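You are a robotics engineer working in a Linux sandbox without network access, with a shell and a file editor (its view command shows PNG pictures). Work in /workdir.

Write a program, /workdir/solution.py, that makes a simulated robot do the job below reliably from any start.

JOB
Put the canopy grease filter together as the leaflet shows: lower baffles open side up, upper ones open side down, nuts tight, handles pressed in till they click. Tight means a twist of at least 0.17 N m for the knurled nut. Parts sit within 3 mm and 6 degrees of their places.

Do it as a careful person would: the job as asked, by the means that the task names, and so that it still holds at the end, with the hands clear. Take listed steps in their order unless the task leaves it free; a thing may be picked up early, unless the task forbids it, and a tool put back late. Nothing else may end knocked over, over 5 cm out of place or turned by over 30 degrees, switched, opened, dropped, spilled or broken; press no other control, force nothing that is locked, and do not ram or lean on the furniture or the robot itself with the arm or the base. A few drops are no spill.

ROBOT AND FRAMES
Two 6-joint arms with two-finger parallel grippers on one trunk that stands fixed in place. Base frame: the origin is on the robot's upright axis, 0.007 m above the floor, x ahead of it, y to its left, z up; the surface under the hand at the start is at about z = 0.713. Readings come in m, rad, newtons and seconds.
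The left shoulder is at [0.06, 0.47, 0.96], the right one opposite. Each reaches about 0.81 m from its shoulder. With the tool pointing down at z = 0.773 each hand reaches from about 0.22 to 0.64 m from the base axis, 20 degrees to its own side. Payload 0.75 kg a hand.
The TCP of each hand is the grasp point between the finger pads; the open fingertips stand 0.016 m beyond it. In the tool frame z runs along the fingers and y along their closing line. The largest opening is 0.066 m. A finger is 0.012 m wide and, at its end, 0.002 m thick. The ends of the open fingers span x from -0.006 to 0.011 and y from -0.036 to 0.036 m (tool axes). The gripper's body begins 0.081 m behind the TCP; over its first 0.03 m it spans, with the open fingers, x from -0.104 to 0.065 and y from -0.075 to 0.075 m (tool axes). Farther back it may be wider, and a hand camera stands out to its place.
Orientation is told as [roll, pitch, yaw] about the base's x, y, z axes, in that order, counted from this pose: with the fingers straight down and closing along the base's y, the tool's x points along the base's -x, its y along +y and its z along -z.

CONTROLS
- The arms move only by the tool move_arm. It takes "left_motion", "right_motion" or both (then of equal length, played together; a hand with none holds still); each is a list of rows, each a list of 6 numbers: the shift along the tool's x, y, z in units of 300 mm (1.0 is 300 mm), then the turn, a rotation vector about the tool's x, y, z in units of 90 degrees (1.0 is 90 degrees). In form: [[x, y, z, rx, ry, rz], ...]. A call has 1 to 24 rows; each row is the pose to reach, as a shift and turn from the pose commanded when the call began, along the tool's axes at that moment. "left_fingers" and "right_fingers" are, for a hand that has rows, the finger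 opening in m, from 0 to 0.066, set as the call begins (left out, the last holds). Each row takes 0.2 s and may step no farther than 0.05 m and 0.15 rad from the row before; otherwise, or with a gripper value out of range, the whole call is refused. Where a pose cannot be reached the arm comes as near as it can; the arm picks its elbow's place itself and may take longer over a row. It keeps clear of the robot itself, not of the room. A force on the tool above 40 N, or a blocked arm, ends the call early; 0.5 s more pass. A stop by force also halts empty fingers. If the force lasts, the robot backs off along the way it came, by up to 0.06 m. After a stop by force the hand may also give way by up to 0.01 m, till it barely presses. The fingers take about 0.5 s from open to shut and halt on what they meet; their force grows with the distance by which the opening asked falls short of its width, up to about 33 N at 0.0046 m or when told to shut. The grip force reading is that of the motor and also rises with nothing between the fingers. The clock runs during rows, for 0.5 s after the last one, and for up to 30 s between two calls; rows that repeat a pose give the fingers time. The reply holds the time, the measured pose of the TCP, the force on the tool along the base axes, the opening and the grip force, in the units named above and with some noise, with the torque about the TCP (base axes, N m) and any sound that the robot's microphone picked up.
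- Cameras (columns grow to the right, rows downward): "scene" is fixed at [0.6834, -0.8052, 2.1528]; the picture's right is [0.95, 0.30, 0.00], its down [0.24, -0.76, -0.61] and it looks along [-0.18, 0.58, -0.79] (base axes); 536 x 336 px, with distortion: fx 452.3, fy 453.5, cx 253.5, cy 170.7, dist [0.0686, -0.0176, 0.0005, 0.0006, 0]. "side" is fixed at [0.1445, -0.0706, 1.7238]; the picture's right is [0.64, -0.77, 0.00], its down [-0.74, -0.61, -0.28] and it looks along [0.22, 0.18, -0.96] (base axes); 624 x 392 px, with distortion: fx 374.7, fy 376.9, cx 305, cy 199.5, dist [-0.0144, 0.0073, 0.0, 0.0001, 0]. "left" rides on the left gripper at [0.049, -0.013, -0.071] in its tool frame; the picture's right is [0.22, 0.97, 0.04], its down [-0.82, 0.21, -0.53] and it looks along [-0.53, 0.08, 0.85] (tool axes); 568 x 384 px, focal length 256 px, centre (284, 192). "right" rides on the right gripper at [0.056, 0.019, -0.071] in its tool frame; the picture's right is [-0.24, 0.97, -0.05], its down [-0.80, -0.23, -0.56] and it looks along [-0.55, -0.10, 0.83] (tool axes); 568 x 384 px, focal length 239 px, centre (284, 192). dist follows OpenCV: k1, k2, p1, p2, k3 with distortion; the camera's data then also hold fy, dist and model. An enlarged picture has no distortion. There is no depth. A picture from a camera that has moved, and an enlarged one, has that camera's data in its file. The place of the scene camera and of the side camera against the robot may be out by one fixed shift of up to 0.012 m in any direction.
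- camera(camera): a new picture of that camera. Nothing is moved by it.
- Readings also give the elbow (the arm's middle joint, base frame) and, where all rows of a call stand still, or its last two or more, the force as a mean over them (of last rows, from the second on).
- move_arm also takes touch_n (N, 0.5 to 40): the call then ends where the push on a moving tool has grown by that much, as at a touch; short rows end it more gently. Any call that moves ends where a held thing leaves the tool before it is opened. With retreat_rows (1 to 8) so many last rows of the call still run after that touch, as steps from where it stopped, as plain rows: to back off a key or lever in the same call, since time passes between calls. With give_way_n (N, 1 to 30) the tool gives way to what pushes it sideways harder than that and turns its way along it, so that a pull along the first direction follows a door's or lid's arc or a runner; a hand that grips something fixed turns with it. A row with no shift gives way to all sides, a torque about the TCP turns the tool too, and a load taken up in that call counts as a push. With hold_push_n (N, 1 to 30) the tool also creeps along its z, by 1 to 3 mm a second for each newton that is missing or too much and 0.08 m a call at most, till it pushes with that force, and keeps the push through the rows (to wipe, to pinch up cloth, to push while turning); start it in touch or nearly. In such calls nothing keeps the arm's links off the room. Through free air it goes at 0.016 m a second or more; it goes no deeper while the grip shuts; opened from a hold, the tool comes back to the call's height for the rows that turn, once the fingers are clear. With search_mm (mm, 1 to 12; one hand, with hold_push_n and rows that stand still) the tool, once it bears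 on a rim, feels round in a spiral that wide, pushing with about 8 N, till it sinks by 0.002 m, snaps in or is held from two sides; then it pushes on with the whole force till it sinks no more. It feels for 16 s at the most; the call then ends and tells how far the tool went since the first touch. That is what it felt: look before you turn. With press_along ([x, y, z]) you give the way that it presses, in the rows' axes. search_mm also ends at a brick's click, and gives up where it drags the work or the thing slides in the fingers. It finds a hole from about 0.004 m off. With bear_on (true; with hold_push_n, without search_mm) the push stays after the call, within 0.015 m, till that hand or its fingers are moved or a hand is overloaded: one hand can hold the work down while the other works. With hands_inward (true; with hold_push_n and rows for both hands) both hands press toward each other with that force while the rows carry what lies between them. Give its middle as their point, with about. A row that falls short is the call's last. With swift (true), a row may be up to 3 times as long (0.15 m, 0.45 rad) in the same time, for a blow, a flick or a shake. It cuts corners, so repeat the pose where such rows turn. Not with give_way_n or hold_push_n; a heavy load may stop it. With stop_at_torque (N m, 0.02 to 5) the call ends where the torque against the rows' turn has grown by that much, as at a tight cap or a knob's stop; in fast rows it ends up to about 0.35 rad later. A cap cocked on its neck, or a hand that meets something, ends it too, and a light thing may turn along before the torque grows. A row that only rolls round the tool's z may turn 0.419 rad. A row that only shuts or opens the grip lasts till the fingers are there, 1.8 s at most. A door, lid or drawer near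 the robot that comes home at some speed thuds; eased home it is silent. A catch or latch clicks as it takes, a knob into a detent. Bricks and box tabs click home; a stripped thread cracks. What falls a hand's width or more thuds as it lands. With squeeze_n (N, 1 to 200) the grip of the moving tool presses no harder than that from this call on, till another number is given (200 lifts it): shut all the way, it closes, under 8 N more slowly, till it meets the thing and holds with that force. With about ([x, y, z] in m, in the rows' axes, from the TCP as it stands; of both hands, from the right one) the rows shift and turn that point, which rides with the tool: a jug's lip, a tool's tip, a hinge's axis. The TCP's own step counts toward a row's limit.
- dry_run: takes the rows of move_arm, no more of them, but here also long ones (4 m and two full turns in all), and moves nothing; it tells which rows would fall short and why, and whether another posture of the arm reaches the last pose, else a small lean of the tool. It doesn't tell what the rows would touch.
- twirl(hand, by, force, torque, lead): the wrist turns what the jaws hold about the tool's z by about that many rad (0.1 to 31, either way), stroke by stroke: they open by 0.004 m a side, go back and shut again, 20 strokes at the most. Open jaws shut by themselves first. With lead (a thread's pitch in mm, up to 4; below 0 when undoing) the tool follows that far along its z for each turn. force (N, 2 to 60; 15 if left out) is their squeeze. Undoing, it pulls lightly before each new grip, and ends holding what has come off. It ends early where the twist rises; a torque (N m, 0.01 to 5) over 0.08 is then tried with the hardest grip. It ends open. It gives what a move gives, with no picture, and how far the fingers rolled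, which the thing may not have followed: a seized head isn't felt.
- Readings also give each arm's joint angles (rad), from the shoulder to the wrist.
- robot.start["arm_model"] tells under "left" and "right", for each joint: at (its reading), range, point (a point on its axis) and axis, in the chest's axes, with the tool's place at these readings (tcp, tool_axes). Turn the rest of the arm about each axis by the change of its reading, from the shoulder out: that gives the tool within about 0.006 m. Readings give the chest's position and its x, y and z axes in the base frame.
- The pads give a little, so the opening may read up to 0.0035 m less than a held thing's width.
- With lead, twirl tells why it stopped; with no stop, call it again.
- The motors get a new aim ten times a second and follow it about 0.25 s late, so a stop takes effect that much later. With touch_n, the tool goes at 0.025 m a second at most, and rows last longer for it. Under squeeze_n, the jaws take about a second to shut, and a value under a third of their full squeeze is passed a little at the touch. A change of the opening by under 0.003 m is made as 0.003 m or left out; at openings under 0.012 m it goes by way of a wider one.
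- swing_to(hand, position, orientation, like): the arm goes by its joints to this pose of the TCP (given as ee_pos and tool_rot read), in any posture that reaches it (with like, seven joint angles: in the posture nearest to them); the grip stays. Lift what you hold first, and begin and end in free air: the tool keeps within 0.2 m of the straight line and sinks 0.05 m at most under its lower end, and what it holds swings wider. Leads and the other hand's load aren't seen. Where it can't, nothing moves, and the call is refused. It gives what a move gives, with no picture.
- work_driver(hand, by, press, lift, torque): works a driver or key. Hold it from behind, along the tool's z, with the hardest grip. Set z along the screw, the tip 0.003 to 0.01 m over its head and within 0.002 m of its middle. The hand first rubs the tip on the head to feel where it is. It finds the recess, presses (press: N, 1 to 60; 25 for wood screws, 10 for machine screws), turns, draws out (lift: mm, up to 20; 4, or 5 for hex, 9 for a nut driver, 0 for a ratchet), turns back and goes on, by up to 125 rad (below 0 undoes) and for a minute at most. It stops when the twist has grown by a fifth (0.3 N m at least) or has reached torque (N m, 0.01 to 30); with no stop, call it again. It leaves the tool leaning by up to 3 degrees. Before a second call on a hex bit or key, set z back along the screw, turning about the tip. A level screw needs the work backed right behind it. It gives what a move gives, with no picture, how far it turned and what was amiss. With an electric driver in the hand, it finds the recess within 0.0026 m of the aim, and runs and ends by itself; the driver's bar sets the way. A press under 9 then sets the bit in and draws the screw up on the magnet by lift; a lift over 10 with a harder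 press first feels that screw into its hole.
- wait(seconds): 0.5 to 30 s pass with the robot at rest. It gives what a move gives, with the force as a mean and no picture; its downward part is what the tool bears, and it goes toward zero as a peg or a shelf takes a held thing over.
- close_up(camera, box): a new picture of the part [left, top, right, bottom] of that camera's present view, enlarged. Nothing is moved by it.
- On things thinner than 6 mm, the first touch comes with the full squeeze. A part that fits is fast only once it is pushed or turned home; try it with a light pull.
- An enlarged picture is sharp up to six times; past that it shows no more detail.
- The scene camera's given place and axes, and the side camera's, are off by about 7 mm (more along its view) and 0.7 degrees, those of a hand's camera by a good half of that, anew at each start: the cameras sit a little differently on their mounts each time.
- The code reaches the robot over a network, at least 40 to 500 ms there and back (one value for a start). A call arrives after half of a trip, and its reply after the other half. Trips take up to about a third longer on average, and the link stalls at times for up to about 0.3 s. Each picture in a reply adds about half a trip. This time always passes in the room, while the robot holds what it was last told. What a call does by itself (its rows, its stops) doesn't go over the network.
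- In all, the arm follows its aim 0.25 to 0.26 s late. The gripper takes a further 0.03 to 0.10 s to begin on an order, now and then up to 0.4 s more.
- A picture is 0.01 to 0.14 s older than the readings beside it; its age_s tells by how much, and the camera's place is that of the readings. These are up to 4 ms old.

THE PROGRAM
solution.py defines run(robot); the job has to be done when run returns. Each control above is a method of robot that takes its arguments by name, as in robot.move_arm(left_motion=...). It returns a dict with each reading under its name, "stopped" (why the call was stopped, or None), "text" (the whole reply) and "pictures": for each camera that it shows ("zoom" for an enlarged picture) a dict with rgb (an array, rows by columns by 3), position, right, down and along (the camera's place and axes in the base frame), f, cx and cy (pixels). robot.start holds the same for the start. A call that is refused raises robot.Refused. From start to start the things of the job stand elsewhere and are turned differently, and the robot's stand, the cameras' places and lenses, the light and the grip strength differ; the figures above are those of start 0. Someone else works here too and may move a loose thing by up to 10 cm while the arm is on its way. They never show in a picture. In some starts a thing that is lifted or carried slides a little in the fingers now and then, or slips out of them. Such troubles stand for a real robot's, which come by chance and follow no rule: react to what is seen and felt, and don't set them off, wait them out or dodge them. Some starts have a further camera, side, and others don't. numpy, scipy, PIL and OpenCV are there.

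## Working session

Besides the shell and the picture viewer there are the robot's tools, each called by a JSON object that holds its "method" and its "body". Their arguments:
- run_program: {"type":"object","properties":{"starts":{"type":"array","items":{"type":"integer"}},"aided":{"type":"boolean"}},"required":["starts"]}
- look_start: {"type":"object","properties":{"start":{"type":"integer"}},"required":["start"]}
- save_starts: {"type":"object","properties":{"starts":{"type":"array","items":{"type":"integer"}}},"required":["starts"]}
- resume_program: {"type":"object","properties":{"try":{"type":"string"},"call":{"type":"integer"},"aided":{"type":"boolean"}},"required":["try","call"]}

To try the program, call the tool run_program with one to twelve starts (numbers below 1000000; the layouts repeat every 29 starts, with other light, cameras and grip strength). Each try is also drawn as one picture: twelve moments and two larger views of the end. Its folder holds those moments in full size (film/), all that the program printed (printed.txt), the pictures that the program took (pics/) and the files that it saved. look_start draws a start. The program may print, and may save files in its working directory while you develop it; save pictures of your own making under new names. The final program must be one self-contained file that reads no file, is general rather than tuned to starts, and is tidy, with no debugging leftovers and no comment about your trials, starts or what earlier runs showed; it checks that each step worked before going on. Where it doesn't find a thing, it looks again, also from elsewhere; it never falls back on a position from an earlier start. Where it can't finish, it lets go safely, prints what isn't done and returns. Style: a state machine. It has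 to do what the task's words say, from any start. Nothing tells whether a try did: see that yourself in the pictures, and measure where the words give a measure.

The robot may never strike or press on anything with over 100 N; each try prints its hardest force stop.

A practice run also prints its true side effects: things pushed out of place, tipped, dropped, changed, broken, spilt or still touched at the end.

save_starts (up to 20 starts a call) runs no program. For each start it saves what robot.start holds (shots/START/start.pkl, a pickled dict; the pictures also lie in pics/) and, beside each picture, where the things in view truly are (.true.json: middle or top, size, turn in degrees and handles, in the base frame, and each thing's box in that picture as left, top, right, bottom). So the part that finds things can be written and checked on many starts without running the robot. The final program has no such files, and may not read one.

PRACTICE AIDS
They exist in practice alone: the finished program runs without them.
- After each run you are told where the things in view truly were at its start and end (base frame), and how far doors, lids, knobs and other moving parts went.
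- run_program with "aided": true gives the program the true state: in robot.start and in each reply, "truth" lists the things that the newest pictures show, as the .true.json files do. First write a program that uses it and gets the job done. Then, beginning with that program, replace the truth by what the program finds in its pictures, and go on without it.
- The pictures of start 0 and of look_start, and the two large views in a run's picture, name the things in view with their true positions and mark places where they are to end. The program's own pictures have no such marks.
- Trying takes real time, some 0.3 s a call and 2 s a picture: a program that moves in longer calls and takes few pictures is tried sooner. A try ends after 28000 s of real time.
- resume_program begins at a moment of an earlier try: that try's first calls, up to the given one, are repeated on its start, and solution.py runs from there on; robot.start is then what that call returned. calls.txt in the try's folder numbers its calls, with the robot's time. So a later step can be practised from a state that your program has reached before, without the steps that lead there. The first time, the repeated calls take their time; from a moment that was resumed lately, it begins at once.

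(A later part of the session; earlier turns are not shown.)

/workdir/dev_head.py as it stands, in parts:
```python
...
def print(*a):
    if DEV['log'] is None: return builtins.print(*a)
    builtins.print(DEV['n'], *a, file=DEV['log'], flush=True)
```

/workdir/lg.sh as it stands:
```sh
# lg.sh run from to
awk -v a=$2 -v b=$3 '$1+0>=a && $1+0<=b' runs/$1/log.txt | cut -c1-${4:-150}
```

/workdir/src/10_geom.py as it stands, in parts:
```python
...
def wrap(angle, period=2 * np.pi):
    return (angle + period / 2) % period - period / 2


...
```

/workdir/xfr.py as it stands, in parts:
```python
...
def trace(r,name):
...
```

```bash
cd /workdir && cat src/80_handle.py src/85_fit.py
```

```text
# ---------------------------------------------------------------------------
# Handling one part: taking it and putting it down.
# ---------------------------------------------------------------------------

class Handler(Planner):
    def hover(self, arm, place):
        """Looks at what the fingers would take at this pose, from just over it."""
        self.travel(arm, raised(place, 45 * MM * place[2, 2] ** 2), fingers=WIDE_OPEN)
        DEV['tag'] = 'pick'  #dev
        return arm.look()

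    def grip(self, arm, part, grasp):
        width = width_in(part, grasp)
        place = part.pose @ grasp
        room = self.table.clearance(place, width, self.with_riders(part))
        gap = np.clip(room / 2, 1.5 * MM, min(6 * MM, (WIDE_OPEN - width) / 2))
        above = raised(place, part.top_near(apply(place, TIP)) - apply(place, TIP)[2] + 8 * MM)
        arm.move(above, pace=0.012, rest=1, fingers=width + 2 * gap)
        arm.settle(above, (min(gap / MM / 2, 1 if part.kind == "nut" else 2), 3))
        a = DEV['settle']  #dev
        arm.move(place, pace=0.006, rest=1)
        arm.settle(place, (1 if part.kind in ("nut", "handle") else 3, 1), tries=3)
        arm.move(rest=1, fingers=0)
        print('take', arm.name, part.kind, 'room', round(room / MM, 1), a, DEV['settle'], 'w', arm.opening / MM, arm.reply[arm.name + '_grip_force'], step_between(place, arm.pose) / SC)  #dev
        if not -4.5 * MM < arm.opening - width < 2.5 * MM:
            arm.move(rest=1, fingers=arm.opening + 2 * gap)
            raise Trouble(f"the {part.kind} is not between the fingers")
        across = place[:3, 1]
        arm.grasp = inv(shifted(part.pose, across * (across @ (arm.tip - apply(place, TIP))))) @ arm.pose

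    def take(self, arm, part, grasp):
        if not self.table.confirm(part, [self.hover(arm, part.pose @ grasp)]):
            raise Trouble(f"the {part.kind} is not where it was")
        self.grip(arm, part, grasp)
        part.riders = {rider: inv(part.pose) @ rider.pose for rider in self.with_riders(part)[1:]}
        arm.load, arm.sounds = part, []

    def lift(self, arm):
        arm.rise(25 * MM)
        self.check_load(arm, arm.look())

    def find_load(self, arm, view):
        """Finds how the part sits in the fingers: as before, unless the view clearly shows that it slid."""
        part, before, results = arm.load, arm.grasp, []
        for handicap, shift, twist, enough in ((0, [1, 0.3, 0.4], [0.5, 0.4, 0.3], 0.85), (0.06, [3, 0.4, 2.5], [3, 4, 1], 0.55),
                                               (0.12, [10, 0.6, 4], [5, 12, 2], 0)):
            part.pose = arm.pose @ inv(before)
            doubt = spread(shift, np.multiply(twist, 0.3 if part.kind == "nut" else 1), arm.pose[:3, :3])
            share, _ = locate([tinted(view, part.kind)], [part], Unknown(part, doubt, arm.tip), part.riders, 300 * shift[0] + 200)
            results.append((share - handicap, part.pose))
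            if share > enough:
                break
        share, place = max(results, key=lambda result: result[0])
        part.move_to(place if share > 0.35 else arm.pose @ inv(before))
        arm.grasp = inv(part.pose) @ arm.pose
        print('load', np.array([r[0] for r in results]), _, step_between(np.eye(4), before @ inv(arm.grasp)) / SC)  #dev
        return share > 0.35

    def check_load(self, arm, view):
        if not self.find_load(arm, view):
            raise Trouble(f"the {arm.load.kind} does not show in the fingers")

    def let_go(self, arm):
        arm.load = None
        arm.move(rest=2, fingers=max(arm.opening + 10 * MM, 20 * MM))
        arm.rise(35 * MM, -arm.pose[:3, 2])

    def put_down(self, arm, spot):
        part = arm.load
        self.travel(arm, raised(spot @ arm.grasp, 14 * MM))
        DEV['tag'] = 'put'  #dev
        self.find_load(arm, arm.look())
        arm.settle(raised(spot @ arm.grasp, 12 * MM), (3, 2.5))
        arm.move(spot @ arm.grasp, pace=0.005, rest=1)
        arm.settle(spot @ arm.grasp, (5, 2), tries=1)
        part.move_to(pose([*part.pose[:2, 3], spot[2, 3]], spot[:3, :3]))
        self.let_go(arm)

    def unload(self, arm):
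        """Lowers the load onto whatever is under it and lets go."""
        drops = np.arange(0, 0.3, 2 * MM)
        points = arm.load.skin - drops[:, None, None] * UP
        room = np.minimum(self.table.distance(points, [arm.load, *arm.load.riders]), points[..., 2] - self.table.level)
        arm.load = None
        arm.move(raised(arm.pose, -drops[(room.min(1) < 2 * MM).argmax()]), pace=0.006, rest=1)
        self.let_go(arm)


# ---------------------------------------------------------------------------
# Fitting one part into the frame.
# ---------------------------------------------------------------------------

FULL_ROLL = 2.8
THREAD_PITCH = 1 * MM
TIGHT = 0.17


class Fitter(Handler):
    def check_frame(self, view, guide=None, doubt=spread([2.5, 2.5, 0.7], [0.2, 0.2, 0.9])):
        """Finds where the assembly stands as seen from this view, and most exactly the guide in it."""
        table = self.table
        unknown = Unknown(table.assembly, doubt)
        share, count = locate([view], table.assembly, unknown, table.parts, 500)
        fine = Unknown(table.assembly, spread(0.5, [0.1, 0.1, 0.2]))
        fit([view], [guide or table.frame], [fine], table.bodies, (2, 1, 0.7))
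        print('frame', round(share, 2), count, unknown.total / SC, fine.total / SC, np.array(agreement([view], [guide or table.frame], table.bodies)))  #dev
        if share < 0.42 or count < 60:
            raise Trouble("the frame is not where it was")

    def misfit(self, part, seat):
        """For each end of a part, how far it is from its seat, along the frame's axes."""
        ends = np.outer(SIDES, [part.shape.high[0] * (part.kind != "nut"), 0, 0])
        return apply(inv(self.table.frame.pose) @ part.pose, ends) - apply(seat, ends)

    def look_past(self, arm, place, targets):
        """Goes to the pose nearest to this one from which the load hides none of one of these groups of points."""
        shifts = grid((-0.13, -0.13), (0.13, 0.13), 0, 0.015)
        lens = copy.copy(arm.lens)
        lens.pose, lens.free = place @ arm.mount, arm.unmasked(arm.lens, arm.opening)
        back = arm.grasp @ inv(place)
        points = targets - shifts[:, None, None]
        seen = lens.shows(lens.project(points), 25)
        seen &= ~arm.load.shape.hides(apply(back, points.reshape(-1, 3)), apply(back, lens.pose[:3, 3])).reshape(seen.shape)
        cost = (20 * (1 - seen.mean(2)) + 30 * norm(points - lens.pose[:3, 3]).mean(2)).min(1) + 20 * norm(shifts)
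        cost += self.effort(arm, pose(shifts) @ place, arm.load, 8 * MM)
        cost[self.table.room(apply(inv(back), arm.load.shape.corners) + shifts[:, None]).min(1) < 10 * MM] = np.inf
        self.travel(arm, shifted(place, shifts[cost.argmin()] * np.isfinite(cost.min())))
        DEV['tag'] = 'past'  #dev
        return arm.look()

    def line_up(self, arm, seat, within, guide=None, doubt=spread([0.6, 0.6, 0.4], [0.1, 0.1, 0.25])):
        """Brings the load exactly to this pose in the frame."""
        frame = self.table.frame
        DEV['tag'] = 'over'  #dev
        view = arm.look()
        self.check_load(arm, view)
        self.check_frame(view, guide, doubt)
        arm.move(frame.pose @ seat @ arm.grasp, pace=0.006, rest=1)
        arm.settle(frame.pose @ seat @ arm.grasp, (within, 1.2), apply(inv(arm.pose), arm.load.core[[0, -1]]))

    def lower(self, arm, seat, *way):
        """Takes the load through these poses in the frame; tells how far over the seat its higher end stays."""
        arm.move(*self.table.frame.pose @ way @ arm.grasp, pace=0.003, rest=1)
        print('lower', DEV['settle'], self.misfit(arm.load, seat).ravel() / MM, arm.push)  #dev
        DEV['tag'] = 'in'  #dev
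        self.check_load(arm, arm.look())
        print('   in', self.misfit(arm.load, seat).ravel() / MM)  #dev
        return self.misfit(arm.load, seat)[:, 2].max()

    def lay_baffle(self, arm, seat, step):
        """Dips one end of the baffle between its guides, slides it to the wall and lowers the other."""
        part, frame = arm.load, self.table.frame
        half, low = part.shape.high[0], step.entry / 4
        slope = (step.entry + 7 * MM - low) / (2 * half)
        stages = [(5, step.entry + 5 * MM, slope), (5, low, slope), (-2, low, slope), (-3.5, low, 0), (0, step.release, 0)]
        ways = []
        for end in SIDES:
            hinge = pose([end * half, 0, apply(seat, part.shape.corners)[:, 2].min()])
            ways.append([hinge @ pose([-end * back * MM, 0, height], rot_y(end * tilt)) @ inv(hinge) @ seat
                         for back, height, tilt in stages])
        first, *rest = min(ways, key=lambda way: self.effort(arm, frame.pose @ way[2:3] @ arm.grasp, part, 0)[0])
        self.travel(arm, frame.pose @ raised(first, 8 * MM) @ arm.grasp)
        for _ in range(4):
            self.line_up(arm, first, 1.3, doubt=spread([2.5, 2.5, 0.7], [0.2, 0.2, 0.9]))
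            if self.lower(arm, seat, *rest) < step.release + 5 * MM:
                return
            arm.move(raised(arm.pose, step.entry), frame.pose @ raised(first, 8 * MM) @ arm.grasp, pace=0.008, rest=1)
        raise Trouble("the baffle does not go in")

    def thread_on(self, arm, seat, step):
        """Lowers a comb or strip over its two studs, or a handle's pins into their holes."""
        table, part = self.table, arm.load
        guide, span, level = table.frame, STUD_Y, step.entry
        if part.kind == "handle":
            strips = [body for body in table.fitted if body.kind == "strip"]
            guide, span, level = min(strips, key=lambda body: norm((table.fitted[body] - seat)[:3, 3])), PIN_X, 0
        marks = np.array([[(end * span + x, y, level / MM) for x in (-12, 12) for y in (-12, 0, 12)] for end in SIDES]) * MM
        probe = max(step.entry - 6 * MM, 0)
        stir = [raised(seat, probe) @ pose(0.9 * MM * np.array([np.sin(angle), np.cos(angle), 0]))
                for angle in np.arange(13) * np.pi / 3]
        for _ in range(5):
            table.set_frame(table.frame.pose)
            above = table.frame.pose @ raised(seat, step.entry + 16 * MM) @ arm.grasp
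            self.check_frame(self.look_past(arm, above, apply(table.frame.pose @ seat, marks)), guide)
            arm.move(*self.route(arm, table.frame.pose @ raised(seat, step.entry + 12 * MM) @ arm.grasp), rest=1)
            self.line_up(arm, raised(seat, step.entry + 2.5 * MM), 0.6, guide)
            if (self.lower(arm, seat, raised(seat, probe)) < step.entry - 2.5 * MM
                    or self.lower(arm, seat, *stir, raised(seat, probe)) < step.entry - 2.5 * MM):
                if probe < step.release or self.lower(arm, seat, raised(seat, step.release)) < step.release + 6 * MM:
                    return
            arm.rise(step.entry + 10 * MM - self.misfit(part, seat)[:, 2].min())
        raise Trouble(f"the {part.kind} does not go in")

    def start_nut(self, arm, seat, step):
        """Sets the nut on its stud and turns it till the thread has taken."""
        frame, nut = self.table.frame, arm.load

        def over(height):
            tool = pose(apply(frame.pose, seat[:3, 3]), DOWN)
            tool = tool @ pose(rotation=rot_z(-FULL_ROLL - arm.inverse(tool)[5]))
            return shifted(tool, height * UP - tool[:3, :3] @ inv(arm.grasp)[:3, 3])

        self.travel(arm, over(step.entry + 24 * MM))
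        for _ in range(4):
            DEV['tag'] = 'over'  #dev
            self.check_frame(arm.look())
            view = arm.look(apply(frame.pose, seat[:3, 3]) + 20 * MM * UP, 2.0)
            self.check_load(arm, view)
            self.check_frame(view, doubt=spread(0.4, 0.1))
            if not np.isfinite(self.seat_efforts(arm, nut, arm.grasp[None], seat[None]).min()):
                raise Trouble("the nut sits askew in the fingers")
            arm.move(over(step.entry + 2.5 * MM), pace=0.006, rest=1)
            arm.settle(over(step.entry + 2.5 * MM), (0.5, 1))
            a = DEV['settle']  #dev
            arm.move(over(step.entry - 4 * MM), pace=0.002, rest=2)
            print('on', a, self.misfit(nut, seat)[0] / MM)  #dev
            arm.roll(2 * FULL_ROLL)
            print('rolled', self.misfit(nut, seat)[0] / MM)  #dev
            DEV['tag'] = 'in'  #dev
            view = arm.look(nut.middle, 1.5)
            self.check_load(arm, view)
            self.check_frame(view)
            print('seen', self.misfit(nut, seat)[0] / MM)  #dev
            *aside, height = self.misfit(nut, seat)[0]
            if norm(aside) < 2 * MM and height < step.entry:
                return
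            arm.roll(-2 * FULL_ROLL - 0.1)
            arm.move(raised(arm.pose, 10 * MM), over(step.entry + 24 * MM), pace=0.005, rest=1)
        raise Trouble("the nut does not take the thread")

    def regrip_nut(self, arm, nut):
        """Turns the open hand back and takes the nut again, squarely."""
        arm.roll(-FULL_ROLL - arm.joints[5])
        DEV['tag'] = 'nut'  #dev
        nut.pose = pose(nut.pose[:3, 3])
        unknown = Unknown(nut, spread([1.5, 1.5, 0.8], 0.1))
        share, _ = locate([arm.look(nut.middle, 2.0)], [nut], unknown, tries=500)
        print('nut', round(share, 2), unknown.total[:3] / MM, apply(inv(self.table.frame.pose), nut.pose[:3, 3]) / MM)  #dev
        if share < 0.4:
            raise Trouble("the nut is not on its stud")
        arm.settle(pose(nut.pose[:3, 3] + (TIP[2] + 3.5 * MM) * UP, levelled(arm.pose[:3, :3])), (1, 1.2), tries=3)
        arm.move(rest=1, fingers=0)
        if abs(arm.opening - 22 * MM) > 2.5 * MM:
            raise Trouble("the nut is not between the fingers")

    def pull_tight(self, arm, friction):
        """Turns on in small steps; tells whether the twist has risen well past what is asked."""
        twists = []
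        while arm.joints[5] < FULL_ROLL + 0.1 and len(twists) < 20:
            arm.roll(0.035)
            twists.append(arm.twist - friction)
            if twists[-1] > 1.6 * TIGHT or sum(twist > 1.2 * TIGHT for twist in twists) > 4:
                print('tight', np.array(twists), friction)  #dev
                return True
        print('loose', np.array(twists), friction)  #dev
        return False

    def tighten(self, arm, nut, seat):
        """Runs the nut down stroke by stroke, slowly toward the end, and pulls it tight."""
        arm.load, frictions = None, []
        for _ in range(16):
            arm.move(raised(arm.pose, MM), rest=1, fingers=34 * MM)
            self.regrip_nut(arm, nut)
            turns_left = self.misfit(nut, seat)[0, 2] / THREAD_PITCH
            held = apply(inv(arm.pose), nut.pose[:3, 3])
            arm.roll(0.2)
            frictions.append(arm.twist)
            friction = np.clip(np.median(frictions), 0.05, 0.15)
            if arm.twist > friction + 0.08 or arm.roll(2 * FULL_ROLL - 0.2, 0.4 if turns_left > 2.5 else 0.12, stop_at_torque=0.1):
                if turns_left > 4:
                    raise Trouble("the nut binds before it is down")
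                if self.pull_tight(arm, friction):
                    return
            nut.pose = pose([*apply(arm.pose, held)[:2], nut.pose[2, 3] - 0.8 * THREAD_PITCH])
        raise Trouble("the nut does not come tight")

    def press(self, arm):
        """Presses down harder and harder till something snaps in; tells whether it did."""
        start = place = arm.pose
        while not any("snap" in sound or "click" in sound for sound in arm.sounds):
            if arm.push > 33 or start[2, 3] - place[2, 3] > 40 * MM:
                arm.move(start, pace=0.006)
                return False
            place = shifted(place, (start - arm.pose)[:3, 3] * [0.7, 0.7, 0] - 2.5 * MM * UP)
            arm.move(place, pace=0.002, rest=1)
            st(arm, arm.sounds)  #dev
        arm.move(raised(start, -MM), pace=0.006)
        return True
```

```bash
cd /workdir && cat src/90_job.py dev_head.py dev_tail.py e0.py
```

```text
# ---------------------------------------------------------------------------
# The job, as a state machine. Each state is a method that returns the next.
# ---------------------------------------------------------------------------

MOST_SETBACKS = 8


class Job(Fitter):
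    def __init__(self, robot):
        super().__init__(robot)
        self.step = self.arm = self.part = self.seat = None
        self.setbacks = self.moves = 0

    def free_seats(self, step):
        return np.array([seat for seat in step.seats
                         if all(norm(seat[:3, 3] - taken[:3, 3]) > MM for taken in self.table.fitted.values())])

    @property
    def goals(self):
        """The poses in the frame at which a part of the present step may be let go."""
        return pose(self.step.release * UP) @ turned_seats(self.step.kind, self.free_seats(self.step))

    def entered_seat(self, part):
        """The free seat in which a part lies, or into which it only has to be turned or pressed."""
        allowance = self.step.entry if part.kind in ("nut", "handle") else 2.5 * MM
        for seat in turned_seats(part.kind, self.free_seats(self.step)):
            misfit = self.misfit(part, seat)
            if norm(misfit[:, :2]).max() < 3 * MM and misfit[:, 2].max() < allowance and part.pose[2, 2] * seat[2, 2] > 0.98:
                return seat
        return None

    def prepare(self):
        self.find_frame()
        self.calibrate()
        self.survey()
        return self.choose

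    def choose(self):
        table = self.table
        table.set_frame(table.frame.pose)
        self.step = next((step for step in STEPS if len(self.free_seats(step))), None)
        self.moves += 1
        if self.step is None or self.moves > 30:
            return self.finish
        for part in table.of_kind(self.step.kind):
            if self.entered_seat(part) is not None:
                self.part, self.seat = part, self.entered_seat(part)
                return self.regrip if part.kind in ("nut", "handle") else self.tick_off
        strays = [part for part in table.parts if table.beside_frame(part.core).min() < 0]
        if strays and not any(map(self.wanted, strays)):
            self.part = min(strays, key=lambda part: part.kind != "block")
            return self.clear
        if self.step.kind == "nut" and not any(self.can_turn(arm, table.frame.pose @ self.goals).any() for arm in self.arms):
            return self.pull_frame
        parts = list(filter(self.wanted, strays or table.parts))
        if not parts:
            raise Trouble(f"there is no part left for the {self.step.name}")
        costs = [self.best_grasp(part, self.goals)[0] + 20 * bool(self.piled_on(part))
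                 + 10 * (part.kind == "handle" and part.upright) for part in parts]
        self.part = parts[np.argmin(costs)]
        return self.fetch if min(costs) < 20 else self.make_room

    def wanted(self, part):
        return part.kind == self.step.kind and (part.kind != "baffle" or part.upright == (self.step.seats[0][2, 2] > 0))

    def make_room(self):
        self.part = self.obstacle(self.part)
        return self.clear

    def clear(self):
        cost, arm, grasp = self.best_grasp(self.part)
        print('== clear', self.part.kind, cost)  #dev
        if self.piled_on(self.part) or not np.isfinite(cost):
            self.part = self.obstacle(self.part)
            cost, arm, grasp = self.best_grasp(self.part)
        self.take(arm, self.part, grasp)
        self.lift(arm)
        self.put_down(arm, self.best_spot(arm))
        return self.choose

    def pull_frame(self):
        table = self.table
        arm, baffle, grasp, shift, in_the_way = self.best_pull(self.free_seats(self.step))
        print('== pull', arm.name, shift / MM, [p.kind for p in in_the_way])  #dev
        if in_the_way:
            self.part = min(in_the_way, key=lambda part: part.kind != "block")
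            return self.clear
        self.part = table.frame
        self.check_frame(self.hover(arm, baffle.pose @ grasp))
        self.grip(arm, baffle, grasp)
        start = arm.pose
        arm.move(shifted(start, shift - MM * UP), pace=0.006, rest=1)
        table.set_frame(arm.pose @ inv(start) @ table.frame.pose)
        self.let_go(arm)
        self.check_frame(self.look_at(table.frame.skin, arms=[arm]), doubt=spread([3, 3, 0.7], [0.2, 0.2, 3]))
        return self.choose

    def fetch(self):
        cost, self.arm, grasp = self.best_grasp(self.part, self.goals)
        print('== fetch', self.step.name, round(cost, 2), self.arm.name, self.part.middle[:2], apply(grasp, TIP) / MM, grasp[:3, 2])  #dev
        self.take(self.arm, self.part, grasp)
        self.lift(self.arm)
        return self.bring

    def bring(self):
        arm, step, goals = self.arm, self.step, self.goals
        places = self.table.frame.pose @ goals
        cost = self.seat_efforts(arm, arm.load, arm.grasp[None], goals)[:, 0]
        cost += 0.1 * np.abs(arm.inverse(places @ arm.grasp) - arm.joints).max(1)
        cost += 3 * norm(places[:, :3, 3] - arm.tip) if step.kind == "nut" else -0.5 * norm(places[:, :3, 3] - arm.shoulder)
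        if not np.isfinite(cost.min()):
            self.put_down(arm, self.best_spot(arm, goals))
            return self.choose
        self.seat = raised(goals[cost.argmin()], -step.release)
        {"baffle": self.lay_baffle, "nut": self.start_nut}.get(step.kind, self.thread_on)(arm, self.seat, step)
        if step.kind == "nut" or step.kind == "handle" and abs(apply(arm.grasp, TIP)[0]) < 15 * MM:
            return self.fasten
        self.let_go(arm)
        return self.inspect

    def inspect(self):
        """Looks how the part lies that was just let go in the frame."""
        part, table = self.part, self.table
        DEV['tag'] = 'inspect'  #dev
        view = self.arm.look()
        self.check_frame(view)
        part.pose = table.frame.pose @ self.seat
        unknown = Unknown(part, spread([0.5, 0.5, 2], [2, 0.7, 0.2], part.pose[:3, :3]))
        share, _ = locate([tinted(view, part.kind)], [part], unknown, table.bodies, 500)
        print('inspect', round(share, 2), _, self.misfit(part, self.seat).ravel() / MM, part.pose[2, 1] / DEG)  #dev
        if share < 0.45 or self.entered_seat(part) is None:
            raise Trouble(f"the {part.kind} does not lie in its seat")
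        return self.regrip if part.kind == "handle" else self.tick_off

    def regrip(self):
        """Takes hold of a nut or handle that stands in its seat but isn't fast yet."""
        part = self.part
        cost, self.arm, grasp = self.best_grasp(part, self.seat[None])
        if not np.isfinite(cost):
            raise Trouble(f"the {part.kind} can't be reached in its seat")
        self.take(self.arm, part, grasp)
        return self.fasten

    def fasten(self):
        if self.part.kind == "nut":
            self.tighten(self.arm, self.part, self.seat)
        elif not self.press(self.arm):
            raise Trouble("the handle does not click")
        self.let_go(self.arm)
        return self.tick_off

    def tick_off(self):
        self.table.parts.remove(self.part)
        self.table.fitted[self.part] = self.seat
        self.setbacks = self.moves = 0
        return self.choose

    def after(self, trouble):
        """The state to go on with when a step has not worked."""
        print(f"Setback: {trouble}")
        self.setbacks += 1
        if self.setbacks > MOST_SETBACKS + 3:
            return self.report
        return self.free_hands if self.table.area is not None or self.setbacks > 3 else self.prepare

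    def free_hands(self):
        for arm in self.arms:
            if arm.load and self.entered_seat(arm.load) is None:
                arm.rise(15 * MM)
                try:
                    spot = self.best_spot(arm)
                except Trouble:
                    self.unload(arm)
                else:
                    self.put_down(arm, spot)
            elif arm.tip[2] < self.table.level + 0.1:
                self.let_go(arm)
        return self.review if self.setbacks <= MOST_SETBACKS and self.table.area is not None else self.finish

    def review(self):
        """Looks anew at how things lie, round the last part worked on and then ever farther out."""
        table, views, part = self.table, [], self.part or self.table.frame
        if part in table.parts:
            table.parts.remove(part)
        points = grid(WORK_LOW + 0.04, WORK_HIGH - [0.08, 0.04], table.level + 0.02, 0.03)
        points = points[table.room(points) > 0]
        apart = norm((points[:, None] - part.skin)[..., :2]).min(1)
        DEV['tag'] = 'review'  #dev
        for reach in (0.05, 0.13, 0.25, 1, 1)[min(self.setbacks // 2, 3):]:
            near = points[apart < apart.min() + reach]
            self.sweep(views, near, self.arms, 5 + int(5 * reach), 2.5)
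            print('review', reach, len(views))  #dev
            table.update(views, near.min(0)[:2] - 0.06, near.max(0)[:2] + 0.06)
            if not any(map(table.missing, KIT)):
                break
        self.check_faces(views)
        return self.choose

    def finish(self):
        for arm in self.arms:
            self.park(arm)
        return self.report

    def report(self):
        undone = [f"{len(self.free_seats(step))} of the {step.name}" for step in STEPS if len(self.free_seats(step))]
        print("Not done: " + ", ".join(undone) if undone else "The filter is put together.")
import os
os.environ['OPENBLAS_NUM_THREADS'] = '1'
import builtins, pickle, time, traceback
import numpy as np
np.set_printoptions(precision=2, suppress=True, linewidth=200)
SC = np.array([.001] * 3 + [np.pi / 180] * 3)
DEV = dict(n=0, log=None, view=None, bodies=lambda: [], snaps=[], calls=[])
def print(*a):
    if DEV['log'] is None: return builtins.print(*a)
    builtins.print(DEV['n'], *a, file=DEV['log'], flush=True)


class Proxy:
    def __init__(s, robot):
        DEV['robot'] = robot
    def __getattr__(s, name):
        if name.startswith('__'): raise AttributeError(name)
        f = getattr(DEV['robot'], name)
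        if name in ('start', 'Refused'): return f
        def call(**kw):
            snap()
            r = f(**kw); DEV['n'] += 1
            DEV['calls'].append((DEV['n'], name, kw, {k: v for k, v in r.items() if k != 'pictures'}))
            extra = [l for l in r['text'].split('\n')[1:] if not l.startswith(('left_', 'right_', 'chest', 't:', 'left joint', 'right joint'))]
            if name != 'close_up' and (r['stopped'] or 'heard' in r): print('  <', name, (r['stopped'] or '')[:75], r.get('heard', ''))
            return r
        return call
_close_up = close_up
def close_up(*a):
    DEV['view'] = v = _close_up(*a); v.n = DEV['n']; return v
def snap():
    v = DEV['view']
    if v is not None:
        DEV['snaps'].append(dict(n=v.n, pose=v.pose, free=np.packbits(v.free[::4, ::4], 1), cam=v.arm.name if hasattr(v, 'arm') else 'fixed', bodies=[(b.kind, b.pose) for b in DEV['bodies']()], tag=DEV.get('tag')))
    DEV['view'] = None
def dump():
    pickle.dump(dict(snaps=DEV['snaps'], calls=DEV['calls'], data=DEV.get('data')), open('rec.pkl', 'wb'))
def run(robot):
    DEV['log'] = open('log.txt', 'w'); t = time.time()
    try: main(Proxy(robot))
    except Exception:
        print(traceback.format_exc()); builtins.print(traceback.format_exc()[-350:])
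    snap(); dump(); builtins.print('calls', DEV['n'], 'real', int(time.time() - t), 'cpu', int(time.process_time()))
RESUME = None
def checkpoint(J, state):
    J.views = []
    for a in J.arms: a.masks = {}; a.lens.rgb = a.lens.tone = None
    keep = [(b, b.shape) for b in J.table.bodies]
    for b, _ in keep: b.shape = None
    os.makedirs('ck', exist_ok=True)
    class P(pickle.Pickler):
        def persistent_id(s, o):
            if isinstance(o, type) and o.__name__ in globals() and globals()[o.__name__] is o and o.__module__ == Job.__module__: return o.__name__
    import gzip
    P(gzip.open('ck/%d.pkl' % (DEV['n'] + DEV.get('n0', 0)), 'wb', 1)).dump((J, state.__name__))
    for b, s in keep: b.shape = s
def restore(f):
    import gzip
    class U(pickle.Unpickler):
        def persistent_load(s, n): return type('S', (), dict(__new__=lambda c, *a: object.__new__(c))) if n == 'Step' else globals()[n]
    J, name = U(gzip.open(f)).load()
    for b in J.table.bodies: b.shape = SHAPES[b.kind]
    DEV['J'] = J
    for a in J.arms: a.__dict__.setdefault('sounds', [])
    DEV['bodies'] = lambda: J.table.bodies; DEV['n0'] = int(f.split('/')[-1][:-4])
    return J, getattr(J, name)
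def begin(robot):
    if robot.start['t'] > 1: return restore(open('/workdir/resume.txt').read().strip())
    J = DEV['J'] = Job(robot); return J, J.prepare
def st(arm, t=''):
    r = arm.reply; n = arm.name
    print(t, 'tip', apply(inv(DEV['J'].table.frame.pose) @ arm.pose, [0, 0, .016]) / MM, 'F', r[n + '_ft_force'], 'T', r[n + '_wrist_torque'], 'w', r[n + '_grip_width'], r[n + '_grip_force'], 'roll', round(arm.readings[5], 2))
```

```bash
cd /workdir && sh lg.sh 024_start7 940 1210 170 | cut -c1-170 | head -90
```

```text
965 review 1 25
965 follow 0.6 [-0.    0.01  0.35  0.39  0.14 -0.01]
965 confirm handle 0.6 [-0.82 -0.06 -0.94 -1.3  -0.08 -1.94]
965 found nut [716.14  94.17  22.43] 37 [-0.66  0.33  0.68]
965 nut 0.76 | 0.69
965 == fetch nuts 7.98 left [0.59 0.08] [ 3.18 -0.85  1.6 ] [-0.33  0.09 -0.94]
967 confirm nut 0.88 [ 0.12 -0.45 -0.44  0.05  0.09  0.01]
972 take left nut room 12.3 (1, array([0.87, 0.17])) (1, array([0.7 , 0.63])) w 22.9 31.0 [-0.08 -0.26 -0.66 -0.15 -0.07  0.19]
974 load [0.77 0.78] 120 [-2.16  0.46 -0.53 -0.45  1.29  0.25]
974 spot 600 0.72 [0.57 0.28]
976 load [0.89] 120 [-0.09  0.03 -0.16 -0.   -0.02 -0.  ]
979 == fetch nuts 0.0 left [0.57 0.28] [-2.47 -2.47  2.8 ] [ 0.  0. -1.]
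981 confirm nut 0.93 [-2.03  2.3   0.02  0.06 -0.1   0.01]
990 take left nut room 15.8 (5, array([0.85, 0.79])) (1, array([0.74, 0.18])) w 22.9 31.5 [ 0.23 -0.78 -0.17 -0.03 -0.09 -0.08]
992 load [0.81 0.8 ] 127 [-0.   -0.3  -0.48 -0.01  0.03 -0.  ]
995 frame 0.73 1496 [ 0.08 -1.01  1.59 -0.3   0.39  0.23] [-0.26 -0.01 -0.35 -0.01 -0.01 -0.02] [  0.87 433.  ]
996 load [0.68 0.71] 142 [-0.08 -0.29  0.13 -0.94  0.97 -0.02]
996 frame 0.66 834 [-0.    0.13  0.41 -0.08 -0.02  0.08] [-0.05  0.1  -1.03 -0.02 -0.01 -0.05] [  0.7 279. ]
1006 on (7, array([2.44, 2.23])) [ 2.49 -1.3  12.03]
1007 rolled [-13.54  -3.16  10.03]
1008 load [0.36 0.82] 132 [ 0.51  0.66  4.24 -0.09  0.35  0.  ]
1008 frame 0.59 722 [ 2.44 -2.17 -0.35  0.21  0.09  0.54] [-0.38 -0.12 -0.91  0.04 -0.03 -0.11] [  0.65 188.  ]
1008 seen [-17.4    0.2   15.77]
1011 frame 0.74 1232 [ 0.36  4.59  1.86  0.12 -0.08 -1.22] [-0.37  0.41 -0.88  0.15 -0.03  0.01] [  0.85 440.  ]
1012 load [0.83 0.8 ] 137 [-0.19 -0.14  0.45 -0.01 -0.04 -0.  ]
1012 frame 0.63 624 [ 0.17 -0.01  0.69 -0.02  0.08  0.09] [-0.16  0.19 -0.93  0.08 -0.01 -0.09] [  0.76 194.  ]
1018   < move_arm stopped in row 2 (left hand): the force on the tool passed its limit at 42  
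1018 Setback: the left arm stopped in row 2 (left hand): the force on the tool passed its limit at 42 N (the readings are from after the stop); the commanded pose is now 
1019 spot 600 0.57 [ 0.31 -0.03]
1021 load [0.86] 120 [-0.08  0.01  0.14  0.03 -0.01  0.  ]
1035 review 0.13 5
1035 follow 0.63 [-0.14  0.62 -0.15 -0.21 -0.27 -0.03]
1035 found nut [314.5  -29.54   5.94] -152 [-0.  0.  1.]
1035 nut 0.91 | 0.29
1035 == fetch nuts 0.0 right [ 0.31 -0.03] [-3.5  0.   2.8] [ 0.  0. -1.]
1039 confirm nut 0.92 [ 0.38 -0.46  0.28 -0.02 -0.02  0.1 ]
1049 take right nut room 15.2 (4, array([0.86, 1.16])) (2, array([1.81, 0.44])) w 22.5 31.0 [-0.6   0.66  2.17  0.21  0.01 -0.06]
1051 load [0.84 0.82] 99 [ 0.15 -0.44 -0.18  0.01  0.02 -0.  ]
1053 frame 0.72 657 [ 0.62  0.26  0.53 -0.12  0.07  0.38] [-0.41 -0.21 -0.03 -0.01 -0.01 -0.13] [  0.82 151.  ]
1054 load [0.81 0.78] 140 [ 0.21  0.01 -0.25  0.03  0.04  0.  ]
1054 frame 0.61 516 [ 0.39 -0.01 -0.15  0.01  0.01  0.11] [-0.44  0.01 -0.45  0.01 -0.01 -0.08] [  0.59 153.  ]
1064 on (7, array([2.6 , 3.22])) [ 0.53  2.55 14.68]
1065 rolled [-2.19  1.68  9.24]
1066 load [0.44 0.8 ] 135 [ 0.44 -0.05  6.77 -0.29  0.58 -0.01]
1066 frame 0.71 668 [ 0.62  0.15  1.12  0.09 -0.02 -0.03] [ 0.07 -0.08  0.04  0.02  0.01 -0.07] [  0.76 269.  ]
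1066 seen [-2.74  0.73 15.29]
1069 frame 0.73 683 [-0.15  0.14 -0.34  0.02  0.02  0.15] [-0.33 -0.19 -0.03  0.01 -0.   -0.09] [  0.82 153.  ]
1070 load [0.82 0.76] 147 [-0.06  0.01  0.14  0.01  0.01 -0.  ]
1070 frame 0.62 409 [ 0.22  0.19 -0.29  0.03 -0.    0.07] [-0.48 -0.15 -0.38  0.01 -0.01 -0.03] [  0.6 125. ]
1080 on (7, array([4.2 , 5.14])) [ 3.51  2.32 16.46]
1081   < move_arm stopped in row 3 (right hand): the force on the tool passed its limit at 44 
1081 Setback: the right arm stopped in row 3 (right hand): the force on the tool passed its limit at 44 N (the readings are from after the stop); the commanded pose is no
1083 spot 600 0.37 [ 0.35 -0.03]
1085 load [0.91] 105 [ 0.14 -0.07 -0.11  0.    0.   -0.  ]
1100 review 0.13 5
1100 follow 0.69 [ 3.55  6.54  0.89 -0.04  0.29 -1.07]
1100 found nut [351.93 -34.62   6.19] 137 [-0. -0.  1.]
1100 nut 0.89 | 0.61
1100 == fetch nuts 0.0 right [ 0.35 -0.03] [-3.5  0.   2.8] [ 0.  0. -1.]
1103 confirm nut 0.93 [ 1.04 -0.14  0.15 -0.   -0.01  0.04]
1107 take right nut room 15.8 (0, array([0.64, 2.02])) (1, array([0.52, 0.5 ])) w 22.3 31.5 [ 0.12  0.53 -0.68  0.01  0.03 -0.29]
1109 load [0.79 0.8 ] 101 [ 0.6  -0.56 -1.24  0.04  0.69 -0.02]
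1111 frame 0.71 682 [ 1.22  0.42  0.48 -0.11  0.06  0.34] [-0.46 -0.21 -0.06  0.   -0.   -0.14] [  0.84 145.  ]
1112 load [0.82 0.79] 142 [-0.03  0.05  0.12  0.01  0.01  0.  ]
1112 frame 0.63 484 [ 0.39 -0.02 -0.24  0.01  0.    0.1 ] [-0.5  -0.02 -0.55  0.02 -0.   -0.04] [  0.62 137.  ]
1122 on (7, array([2.32, 1.5 ])) [ 0.56  2.19 12.93]
1123 rolled [ 0.92 -2.64 11.79]
1124 load [0.48 0.82] 138 [ 0.78  0.01  4.91 -0.1   0.06 -0.  ]
1124 frame 0.72 619 [ 1.51  1.15  0.75 -0.17  0.09 -0.43] [-0.29 -0.35 -0.43  0.04  0.02  0.04] [  0.74 275.  ]
1124 seen [ 0.42 -5.16 15.89]
1127 frame 0.73 720 [-0.57  0.35  0.45  0.06  0.04  0.39] [-0.24 -0.2  -0.16  0.01 -0.01 -0.12] [  0.82 156.  ]
1128 load [0.83 0.78] 148 [ 0.01 -0.03  0.06 -0.01 -0.02 -0.  ]
1128 frame 0.64 388 [ 0.09  0.14 -0.29  0.05 -0.01  0.08] [-0.33 -0.11 -0.25 -0.01 -0.01 -0.05] [  0.64 111.  ]
1133   < move_arm stopped in row 2 (right hand): the force on the tool passed its limit at 43 
1133 Setback: the right arm stopped in row 2 (right hand): the force on the tool passed its limit at 43 N (the readings are from after the stop); the commanded pose is no
1135 spot 600 0.35 [ 0.31 -0.03]
1137 load [0.87] 105 [ 0.15  0.01 -0.16 -0.01  0.   -0.  ]
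1159 review 0.25 6
1159 follow 0.62 [ 3.78  4.76  0.36  0.07 -0.08 -1.4 ]
1159 found nut [305.54 -23.73   6.07] 45 [-0. -0.  1.]
1159 nut 0.80 | 0.35
1159 == fetch nuts 0.0 left [ 0.31 -0.02] [-3.5  0.   2.8] [ 0.  0. -1.]
1162 confirm nut 0.92 [-0.34 -0.68  0.34 -0.05  0.03 -0.13]
1171 take left nut room 15.8 (3, array([0.77, 1.79])) (2, array([0.43, 1.72])) w 22.3 30.9 [ 1.19 -1.13  1.38 -0.18 -0.17 -0.21]
1173 load [0.86] 126 [ 0.59 -0.23 -0.12  0.02  0.02 -0.  ]
1175 frame 0.73 1453 [ 0.56 -1.09  1.16 -0.42  0.23  0.22] [-0.27 -0.03 -0.22  0.04 -0.   -0.05] [  0.85 392.  ]
1176 load [0.71 0.73] 137 [-0.18 -0.1  -0.04  0.    1.37 -0.02]
1176 frame 0.65 829 [ 0.22  0.06  0.64 -0.07  0.03  0.07] [-0.12  0.16 -0.86  0.01 -0.03  0.01] [  0.7 277. ]
1186 on (7, array([2.46, 2.42])) [ 0.6  -2.52 13.87]
1187 rolled [-4.19  2.25  8.3 ]
```

```bash
cd /workdir && cat xfr.py && python xfr.py 024/7 left 540 612 | cut -c1-170
```

```text
from xv import *
class A(Arm):
    def __init__(s,n): s.name=n;s.shoulder=np.array([.06,.47 if n=='left' else -.47,.96])
def trace(r,name):
    a=A(name);C=None;out=[]
    for n,fn,kw,rep in record(r)['calls']:
        if fn!='move_arm' or name+'_motion' not in kw: continue
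        M=pose(rep[name+'_ee_pos'],Rotation.from_euler('xyz',rep[name+'_tool_rot']).as_matrix()@DOWN)
        rows=np.array(kw[name+'_motion'])*np.repeat([.3,np.pi/2],3)
        if C is None:
            S=pickle.load(open('shots/%s/start.pkl'%r.split('start')[1],'rb'));C=pose(S[name+'_ee_pos'],Rotation.from_euler('xyz',S[name+'_tool_rot']).as_matrix()@DOWN)
        P=np.array([C]+[C@pose(x[:3],turn(x[3:])) for x in rows]);C=P[-1]
        out.append(dict(n=n,c=a.inverse(P),q=a.inverse(M),F=np.array(rep[name+'_ft_force']),stop=bool(rep['stopped']),M=M,w=rep[name+'_grip_width']))
        if rep['stopped']: C=M
    return a,out
if __name__=='__main__':
    a,T=trace(sys.argv[1].replace('/','_start'),sys.argv[2])
    for p,t in zip(T,T[1:]):
        if int(sys.argv[3])<=t['n']<=int(sys.argv[4]):
            f=lambda x:' '.join('%6.1f'%v for v in x[:5]*1e3)
            print(t['n'],'dc',f(t['c'][-1]-t['c'][0]),'|dq',f(t['q']-p['q']),'|e',f(t['q']-t['c'][-1]))
540 dc -110.5  239.0 -446.1  -12.8  212.5 |dq -110.9  246.8 -450.6  -10.6  216.2 |e    1.9   -7.4    5.2   12.9    1.3
542 dc   -1.6   13.8   14.5    8.1  -23.1 |dq   -1.6   17.7    3.6    5.5  -15.4 |e    1.9   -3.5   -5.7   10.3    8.9
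543 dc   -0.8  -47.0    2.5   -8.8   -5.1 |dq   -3.0   -2.8    2.2   -3.2   -7.0 |e   -0.3   40.7   -6.1   15.9    7.1
544 dc    2.3   -2.6   -0.4   -0.8    2.3 |dq   -0.5   -9.2    7.0   -3.5   -5.5 |e   -3.1   34.1    1.3   13.2   -0.8
545 dc    2.8   42.9  -14.3    3.5    7.9 |dq    0.1    0.4   -4.2    4.0    5.6 |e   -5.8   -8.5   11.4   13.8   -3.1
546 dc    2.7    3.4   -1.8   -3.0    0.9 |dq    3.8    5.2   -8.3   -2.3    7.4 |e   -4.6   -6.8    5.0   14.4    3.4
547 dc   -3.1   -5.6   13.2    0.7   -8.6 |dq   -0.5   -0.6    1.3    1.3   -2.2 |e   -1.9   -1.8   -7.0   15.0    9.8
548 dc   -2.4    0.0    2.4   -1.3   -2.3 |dq   -0.5   -0.8    3.9   -5.1   -4.9 |e    0.0   -2.6   -5.5   11.2    7.2
549 dc   -0.4   19.3    4.0   -0.0  -18.1 |dq    0.6   14.1    3.6   -0.6  -19.7 |e    1.0   -7.8   -5.9   10.6    5.6
551 dc   -0.7   14.7    2.8    0.3  -17.6 |dq   -0.7   13.1    3.4    0.5  -16.4 |e    1.0   -9.4   -5.3   10.8    6.7
553 dc    0.0    0.0    0.0    0.0    0.0 |dq    0.1    0.5    1.2    0.5   -4.0 |e    1.1   -8.9   -4.1   11.3    2.7
554 dc    4.7  -98.8  -28.6   -3.9   75.6 |dq    0.2  -52.7  -21.7   -1.3   75.4 |e   -3.4   37.2    2.9   13.9    2.5
556 dc  489.1 -170.7  543.1    3.0 -330.4 |dq  490.8 -223.6  536.9  -10.4 -327.7 |e   -1.6  -15.7   -3.3    0.5    5.2
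558 dc   -5.6   71.1   -8.4    1.7  -64.6 |dq   -2.7   69.0    4.1    3.1  -65.6 |e    1.2  -17.8    9.2    1.9    4.3
559 dc   -3.0    1.5  -11.8    9.2   10.1 |dq   -1.7    2.2  -12.0    4.8    3.7 |e    2.5  -17.0    9.1   -2.6   -2.2
560 dc   -0.1   35.3   -1.6   -0.2  -38.8 |dq   -1.6   34.4   -2.6    4.8  -32.6 |e    1.1  -18.0    8.1    2.3    4.1
561 dc    0.0    0.0    0.0    0.0    0.0 |dq   -0.7   -0.1    1.2    3.7   -3.7 |e    0.3  -18.0    9.3    6.0    0.4
562 dc   -2.3  -93.3   -1.0    2.4   56.9 |dq   -2.5  -44.9   -7.2   -0.0   62.9 |e    0.2   30.3    3.2    3.6    6.3
564 dc -655.2 -381.5  517.2  -11.1 -121.1 |dq -651.5 -391.1  515.5    2.1 -130.4 |e    3.9   20.7    1.5   16.8   -3.0
566 dc  -92.0  249.6 -380.1   14.3  170.0 |dq  -94.1  218.0 -370.5   18.0  173.8 |e    1.8  -10.9   11.1   20.6    0.8
568 dc   -0.1   21.9    2.0    1.4  -23.2 |dq   -0.5   22.3   -2.1    0.9  -16.0 |e    1.3  -10.6    7.0   20.0    8.0
569 dc   -0.3  -22.0  -18.5  -18.8    0.9 |dq   -0.4    0.7  -20.5  -19.2   -0.2 |e    1.2   12.2    5.0   19.6    6.9
570 dc   -0.2  -14.3   16.1    5.1    0.9 |dq   -2.8   -0.8    7.6    8.3   -2.3 |e   -1.4   25.7   -3.4   22.7    3.7
571 dc    3.7   -1.1    1.4   -6.2    4.8 |dq    0.7    0.2    4.5   -6.8   -1.8 |e   -4.5   26.9   -0.4   22.1   -2.9
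572 dc    2.7   -1.3   -5.6    2.8    3.6 |dq    1.1    0.4    0.3    1.5    2.3 |e   -6.1   28.7    5.5   20.9   -4.3
573 dc    1.0   -1.6   -6.3    0.3    1.5 |dq    1.8   -0.3   -5.2    1.0    9.7 |e   -5.2   30.0    6.6   21.6    3.8
574 dc   -2.0   -1.5    7.1   -1.4   -9.3 |dq   -0.2   -0.4   -0.1    1.2   -1.5 |e   -3.5   31.0   -0.6   24.2   11.6
575 dc   -1.6   -1.2    5.3   -2.3   -3.4 |dq   -0.4   -0.8    2.3   -1.1   -6.8 |e   -2.3   31.3   -3.7   25.5    8.1
576 dc   -0.9   -0.6    0.3   -0.5    2.0 |dq   -0.1   -4.5    3.9   -2.8   -5.7 |e   -1.5   27.5   -0.1   23.2    0.5
577 dc   -0.6   51.5    3.6    0.2  -23.8 |dq    0.5    9.9    5.1    2.1  -22.2 |e   -0.5  -14.1    1.4   25.0    2.0
579 dc   -2.1  -13.2   -4.6    9.5    7.5 |dq   -2.3    3.8   -6.8    7.5    3.8 |e   -0.6    2.9   -0.8   23.0   -1.8
581 dc    4.5  -60.8  -13.2    2.3   31.8 |dq   -0.4  -33.9   -2.5   -1.1   32.5 |e   -5.5   29.8    9.9   19.6   -1.0
582 dc   87.9 -211.4  383.4  -13.9 -152.9 |dq   87.1 -221.8  368.4   -8.0 -144.3 |e   -6.2   19.4   -5.1   25.5    7.5
584 dc  -94.3  243.7 -377.0   14.2  158.0 |dq  -88.7  214.3 -363.3   11.1  150.6 |e   -0.6   -9.9    8.5   22.4    0.2
586 dc   -0.9   27.0   -7.1    4.0  -17.2 |dq   -1.0   25.9   -6.1    2.3  -13.9 |e   -0.7  -11.0    9.5   20.8    3.4
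587 dc    2.1    8.0   -2.3   -2.2    9.5 |dq    1.4   10.6   -4.4   -1.5    5.1 |e   -1.4   -8.4    7.4   21.5   -0.9
588 dc   -0.6   -9.2    4.7    0.6   -0.0 |dq   -0.3    0.5   -0.9   -0.2    7.7 |e   -1.2    1.3    1.8   20.7    6.8
589 dc    0.0  -13.1    7.0    0.7   -9.7 |dq   -0.1   -0.8    1.4    0.4   -3.2 |e   -1.4   13.6   -3.9   20.4   13.3
590 dc    0.2   -7.7    2.0    0.2   -2.7 |dq    0.5   -0.7    3.5    1.9  -12.6 |e   -1.0   20.6   -2.3   22.1    3.4
591 dc   -0.7   -2.4   -5.7   -2.5    9.9 |dq   -0.7    0.9   -1.0    0.2    9.2 |e   -1.0   23.8    2.4   24.8    2.7
592 dc    0.4   -3.9   -3.1   -3.1   -1.6 |dq   -0.0   -0.5    0.8   -1.5   -2.2 |e   -1.4   27.3    6.2   26.5    2.1
593 dc   -0.8   51.6   10.2    0.6  -26.4 |dq    0.1    6.9    1.1   -4.0  -20.5 |e   -0.5  -17.4   -2.9   21.8    8.0
595 dc    1.1  -14.4   -1.8    0.7    3.4 |dq    1.1    1.2   -1.3   -1.7   -1.5 |e   -0.5   -1.8   -2.5   19.5    3.1
597 dc    3.6  -58.4  -15.3   -7.5   36.3 |dq   -0.1  -25.1   -5.5   -4.2   31.8 |e   -4.2   31.5    7.3   22.7   -1.4
598 dc   87.4 -213.9  382.6    4.6 -152.2 |dq   82.4 -226.2  374.5    4.9 -150.9 |e   -9.2   19.2   -0.8   23.1   -0.0
600 dc  -93.7  244.0 -376.6    7.2  158.1 |dq  -86.1  216.6 -364.7    7.0  152.9 |e   -1.6   -8.2   11.0   22.9   -5.2
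602 dc   -0.5   24.2   -4.1    1.9  -19.5 |dq   -0.8   27.4   -8.3    4.5   -9.5 |e   -1.9   -5.0    6.8   25.5    4.8
603 dc    4.6  -10.8    3.3   -7.9    5.4 |dq   -0.1   -0.0    0.5   -0.8   -0.4 |e   -6.6    5.8    4.0   32.6   -1.0
604 dc    3.4   -7.3    1.0   -1.6    3.4 |dq    4.0    0.4   -0.7   -9.7    1.0 |e   -6.0   13.6    2.3   24.5   -3.4
605 dc   -0.7   35.6   10.6    0.7  -27.7 |dq    3.4    8.6    4.4   -5.3  -15.8 |e   -2.0  -13.5   -4.0   18.6    8.5
607 dc   -3.9  -13.2   -4.0    6.0    6.0 |dq   -2.6    4.8    3.0   10.5   -4.5 |e   -0.6    4.5    3.1   23.1   -1.9
609 dc   -4.8   36.7   -9.8    7.1  -17.3 |dq   -1.8   24.1   -3.9    3.0  -12.0 |e    2.3   -8.2    9.0   19.0    3.3
611 dc    0.0    0.0    0.0    0.0    0.0 |dq   -0.8    2.8   -8.1    3.0    2.2 |e    1.5   -5.4    0.9   22.0    5.6
612 dc    7.0 -107.5  -26.4  -10.4  101.8 |dq    0.6  -72.6  -19.5   -8.0   93.8 |e   -4.9   29.6    7.8   24.3   -2.4
```

```bash
cd /workdir && cat > t33.py <<'EOF'
from xfr import *
for s in (0,1,2,3,5,7,10,13):
    for name in ('left','right'):
        a,T=trace('024_start%d'%s,name)
        E=np.array([wrap(t['q']-t['c'][-1]) for t in T])*1e3
        parts=np.array_split(E,4)
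        print(s,name[0],len(T),sum(t['stop'] for t in T),' | '.join(' '.join('%3.0f'%v for v in np.median(p,0)) for p in parts),' max',np.quantile(np.abs(E),.98,0).round())
EOF
python t33.py; python - <<'EOF'
import pickle,collections,glob,re
c=collections.Counter()
for f in glob.glob('/workdir/runs/024_*/rec.pkl'):
    for n,fn,kw,rep in pickle.load(open(f,'rb'))['calls']:
        if fn=='move_arm':
            c[re.sub(r'[\d.]+','#',rep['text'].split('\n')[0])[:330]]+=1
for k,v in c.most_common(12): print(v,k)
EOF
```

```text
0 l 317 0   1   1  -1  10   5  -5 |   2   3  -3  13   7  -5 |   1   5  -7  14   9  -7 |   2   4  -5  12   7  -3  max [10. 52. 30. 23. 24. 20.]
0 r 69 0  -4   0   7  10  -2  -6 |  -4  -7   9  12  -1  -5 |  -2 -13  10  13  -2  -7 |  -6   5  14  12  -7  -8  max [26. 29. 32. 28. 18. 35.]
1 l 275 0   0   3  -6  16   6  -7 |   2  -1  -1  13   5  -4 |  -1  -6   0   6   3  -4 |   4   4  -4   5   2   1  max [10. 49. 29. 23. 20. 17.]
1 r 445 0  -1  -7   3   9   1  -3 |   1  -6  -2   0   4   1 |  -1  -7  -1  -3   4   4 |  -0  -8  -0  -0   3   2  max [14. 35. 20. 22. 16. 22.]
2 l 180 0   2  -5  -0   3   7   1 |   2  -1   1   7   4  -4 |   2   8  -3   5   3  -2 |   3  -5   4  -8  -0   4  max [ 7. 42. 19. 18. 17. 13.]
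2 r 73 0  -0  -6   2  11  -2  -6 |  -0 -10   2   5   5  -3 |  -1  -9   7  15  -1  -7 |  -5  -5   9  20  -8  -6  max [15. 33. 20. 26. 13. 25.]
3 l 209 0   1   5   2  10   2  -4 |   1   0  -2   9   7  -1 |   0  -2   0  13   6  -7 |   1  -1   3  11   4  -5  max [ 8. 48. 16. 19. 19. 19.]
3 r 48 0  -1  15   2   2  -3  -1 |  -4  10   6  11   1  -9 |  -2  12   3   0  -6  -6 |  -4  10   9   5  -8  -3  max [17. 37. 23. 26. 18. 23.]
5 l 201 1   0  -0  -5   3   6  -3 |   2   4  -7   5   8   1 |   0  -8  -1  -3  -1   2 |   3 -10   1 -10  -2   2  max [16. 51. 27. 34. 20. 29.]
5 r 44 0  -3   9  -0   8  -1  -6 |  -9  -5   7  19  -7 -20 |  -2  -0   9  22  -7 -10 |  -4  27  16  26 -13 -26  max [17. 35. 28. 32. 19. 32.]
7 l 598 5  -0  11 -15  -5  11   3 |  -1   5  -1   6   4  -3 |  -3  -0  -4  -2   2 -34 |  13  -3  -1 -17  -3 -21  max [28. 58. 51. 32. 28. 58.]
7 r 304 5  -1  -7   1   5   1  -4 |   1  -2   5   2   2  -3 |   0  -3   4  15  -3  -6 |   1 -20  -4   4   0  -2  max [18. 70. 49. 25. 31. 31.]
10 l 407 0   1   6  -8   9   8  -4 |   0  -8  -5  -2   9   1 |  -1 -10  -7  -2  11   1 |   1  -9  -6  -4  12   5  max [ 6. 39. 21. 16. 20. 14.]
10 r 51 0  -1  10  -4   3   0  -3 |  -1  -9   0   3   6  -3 |  -2 -12   8   3   3  -0 |  -0 -13   6  11   3  -6  max [10. 33. 30. 20. 19. 19.]
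13 l 320 0   0   6   0  11   2  -5 |   0   3  -1  13   3  -4 |   1   2  -1  14   2  -7 |  -2   8  -2   7   2  -5  max [ 8. 49. 14. 22. 16. 19.]
13 r 148 0  -4  11   0  11  -5  -5 |  -4 -10   5   9  -1  -8 |  -5 -10   7  16  -4 -12 |  -7 -10   1  14  -3 -16  max [19. 33. 19. 28. 13. 34.]
3689 t: #
```

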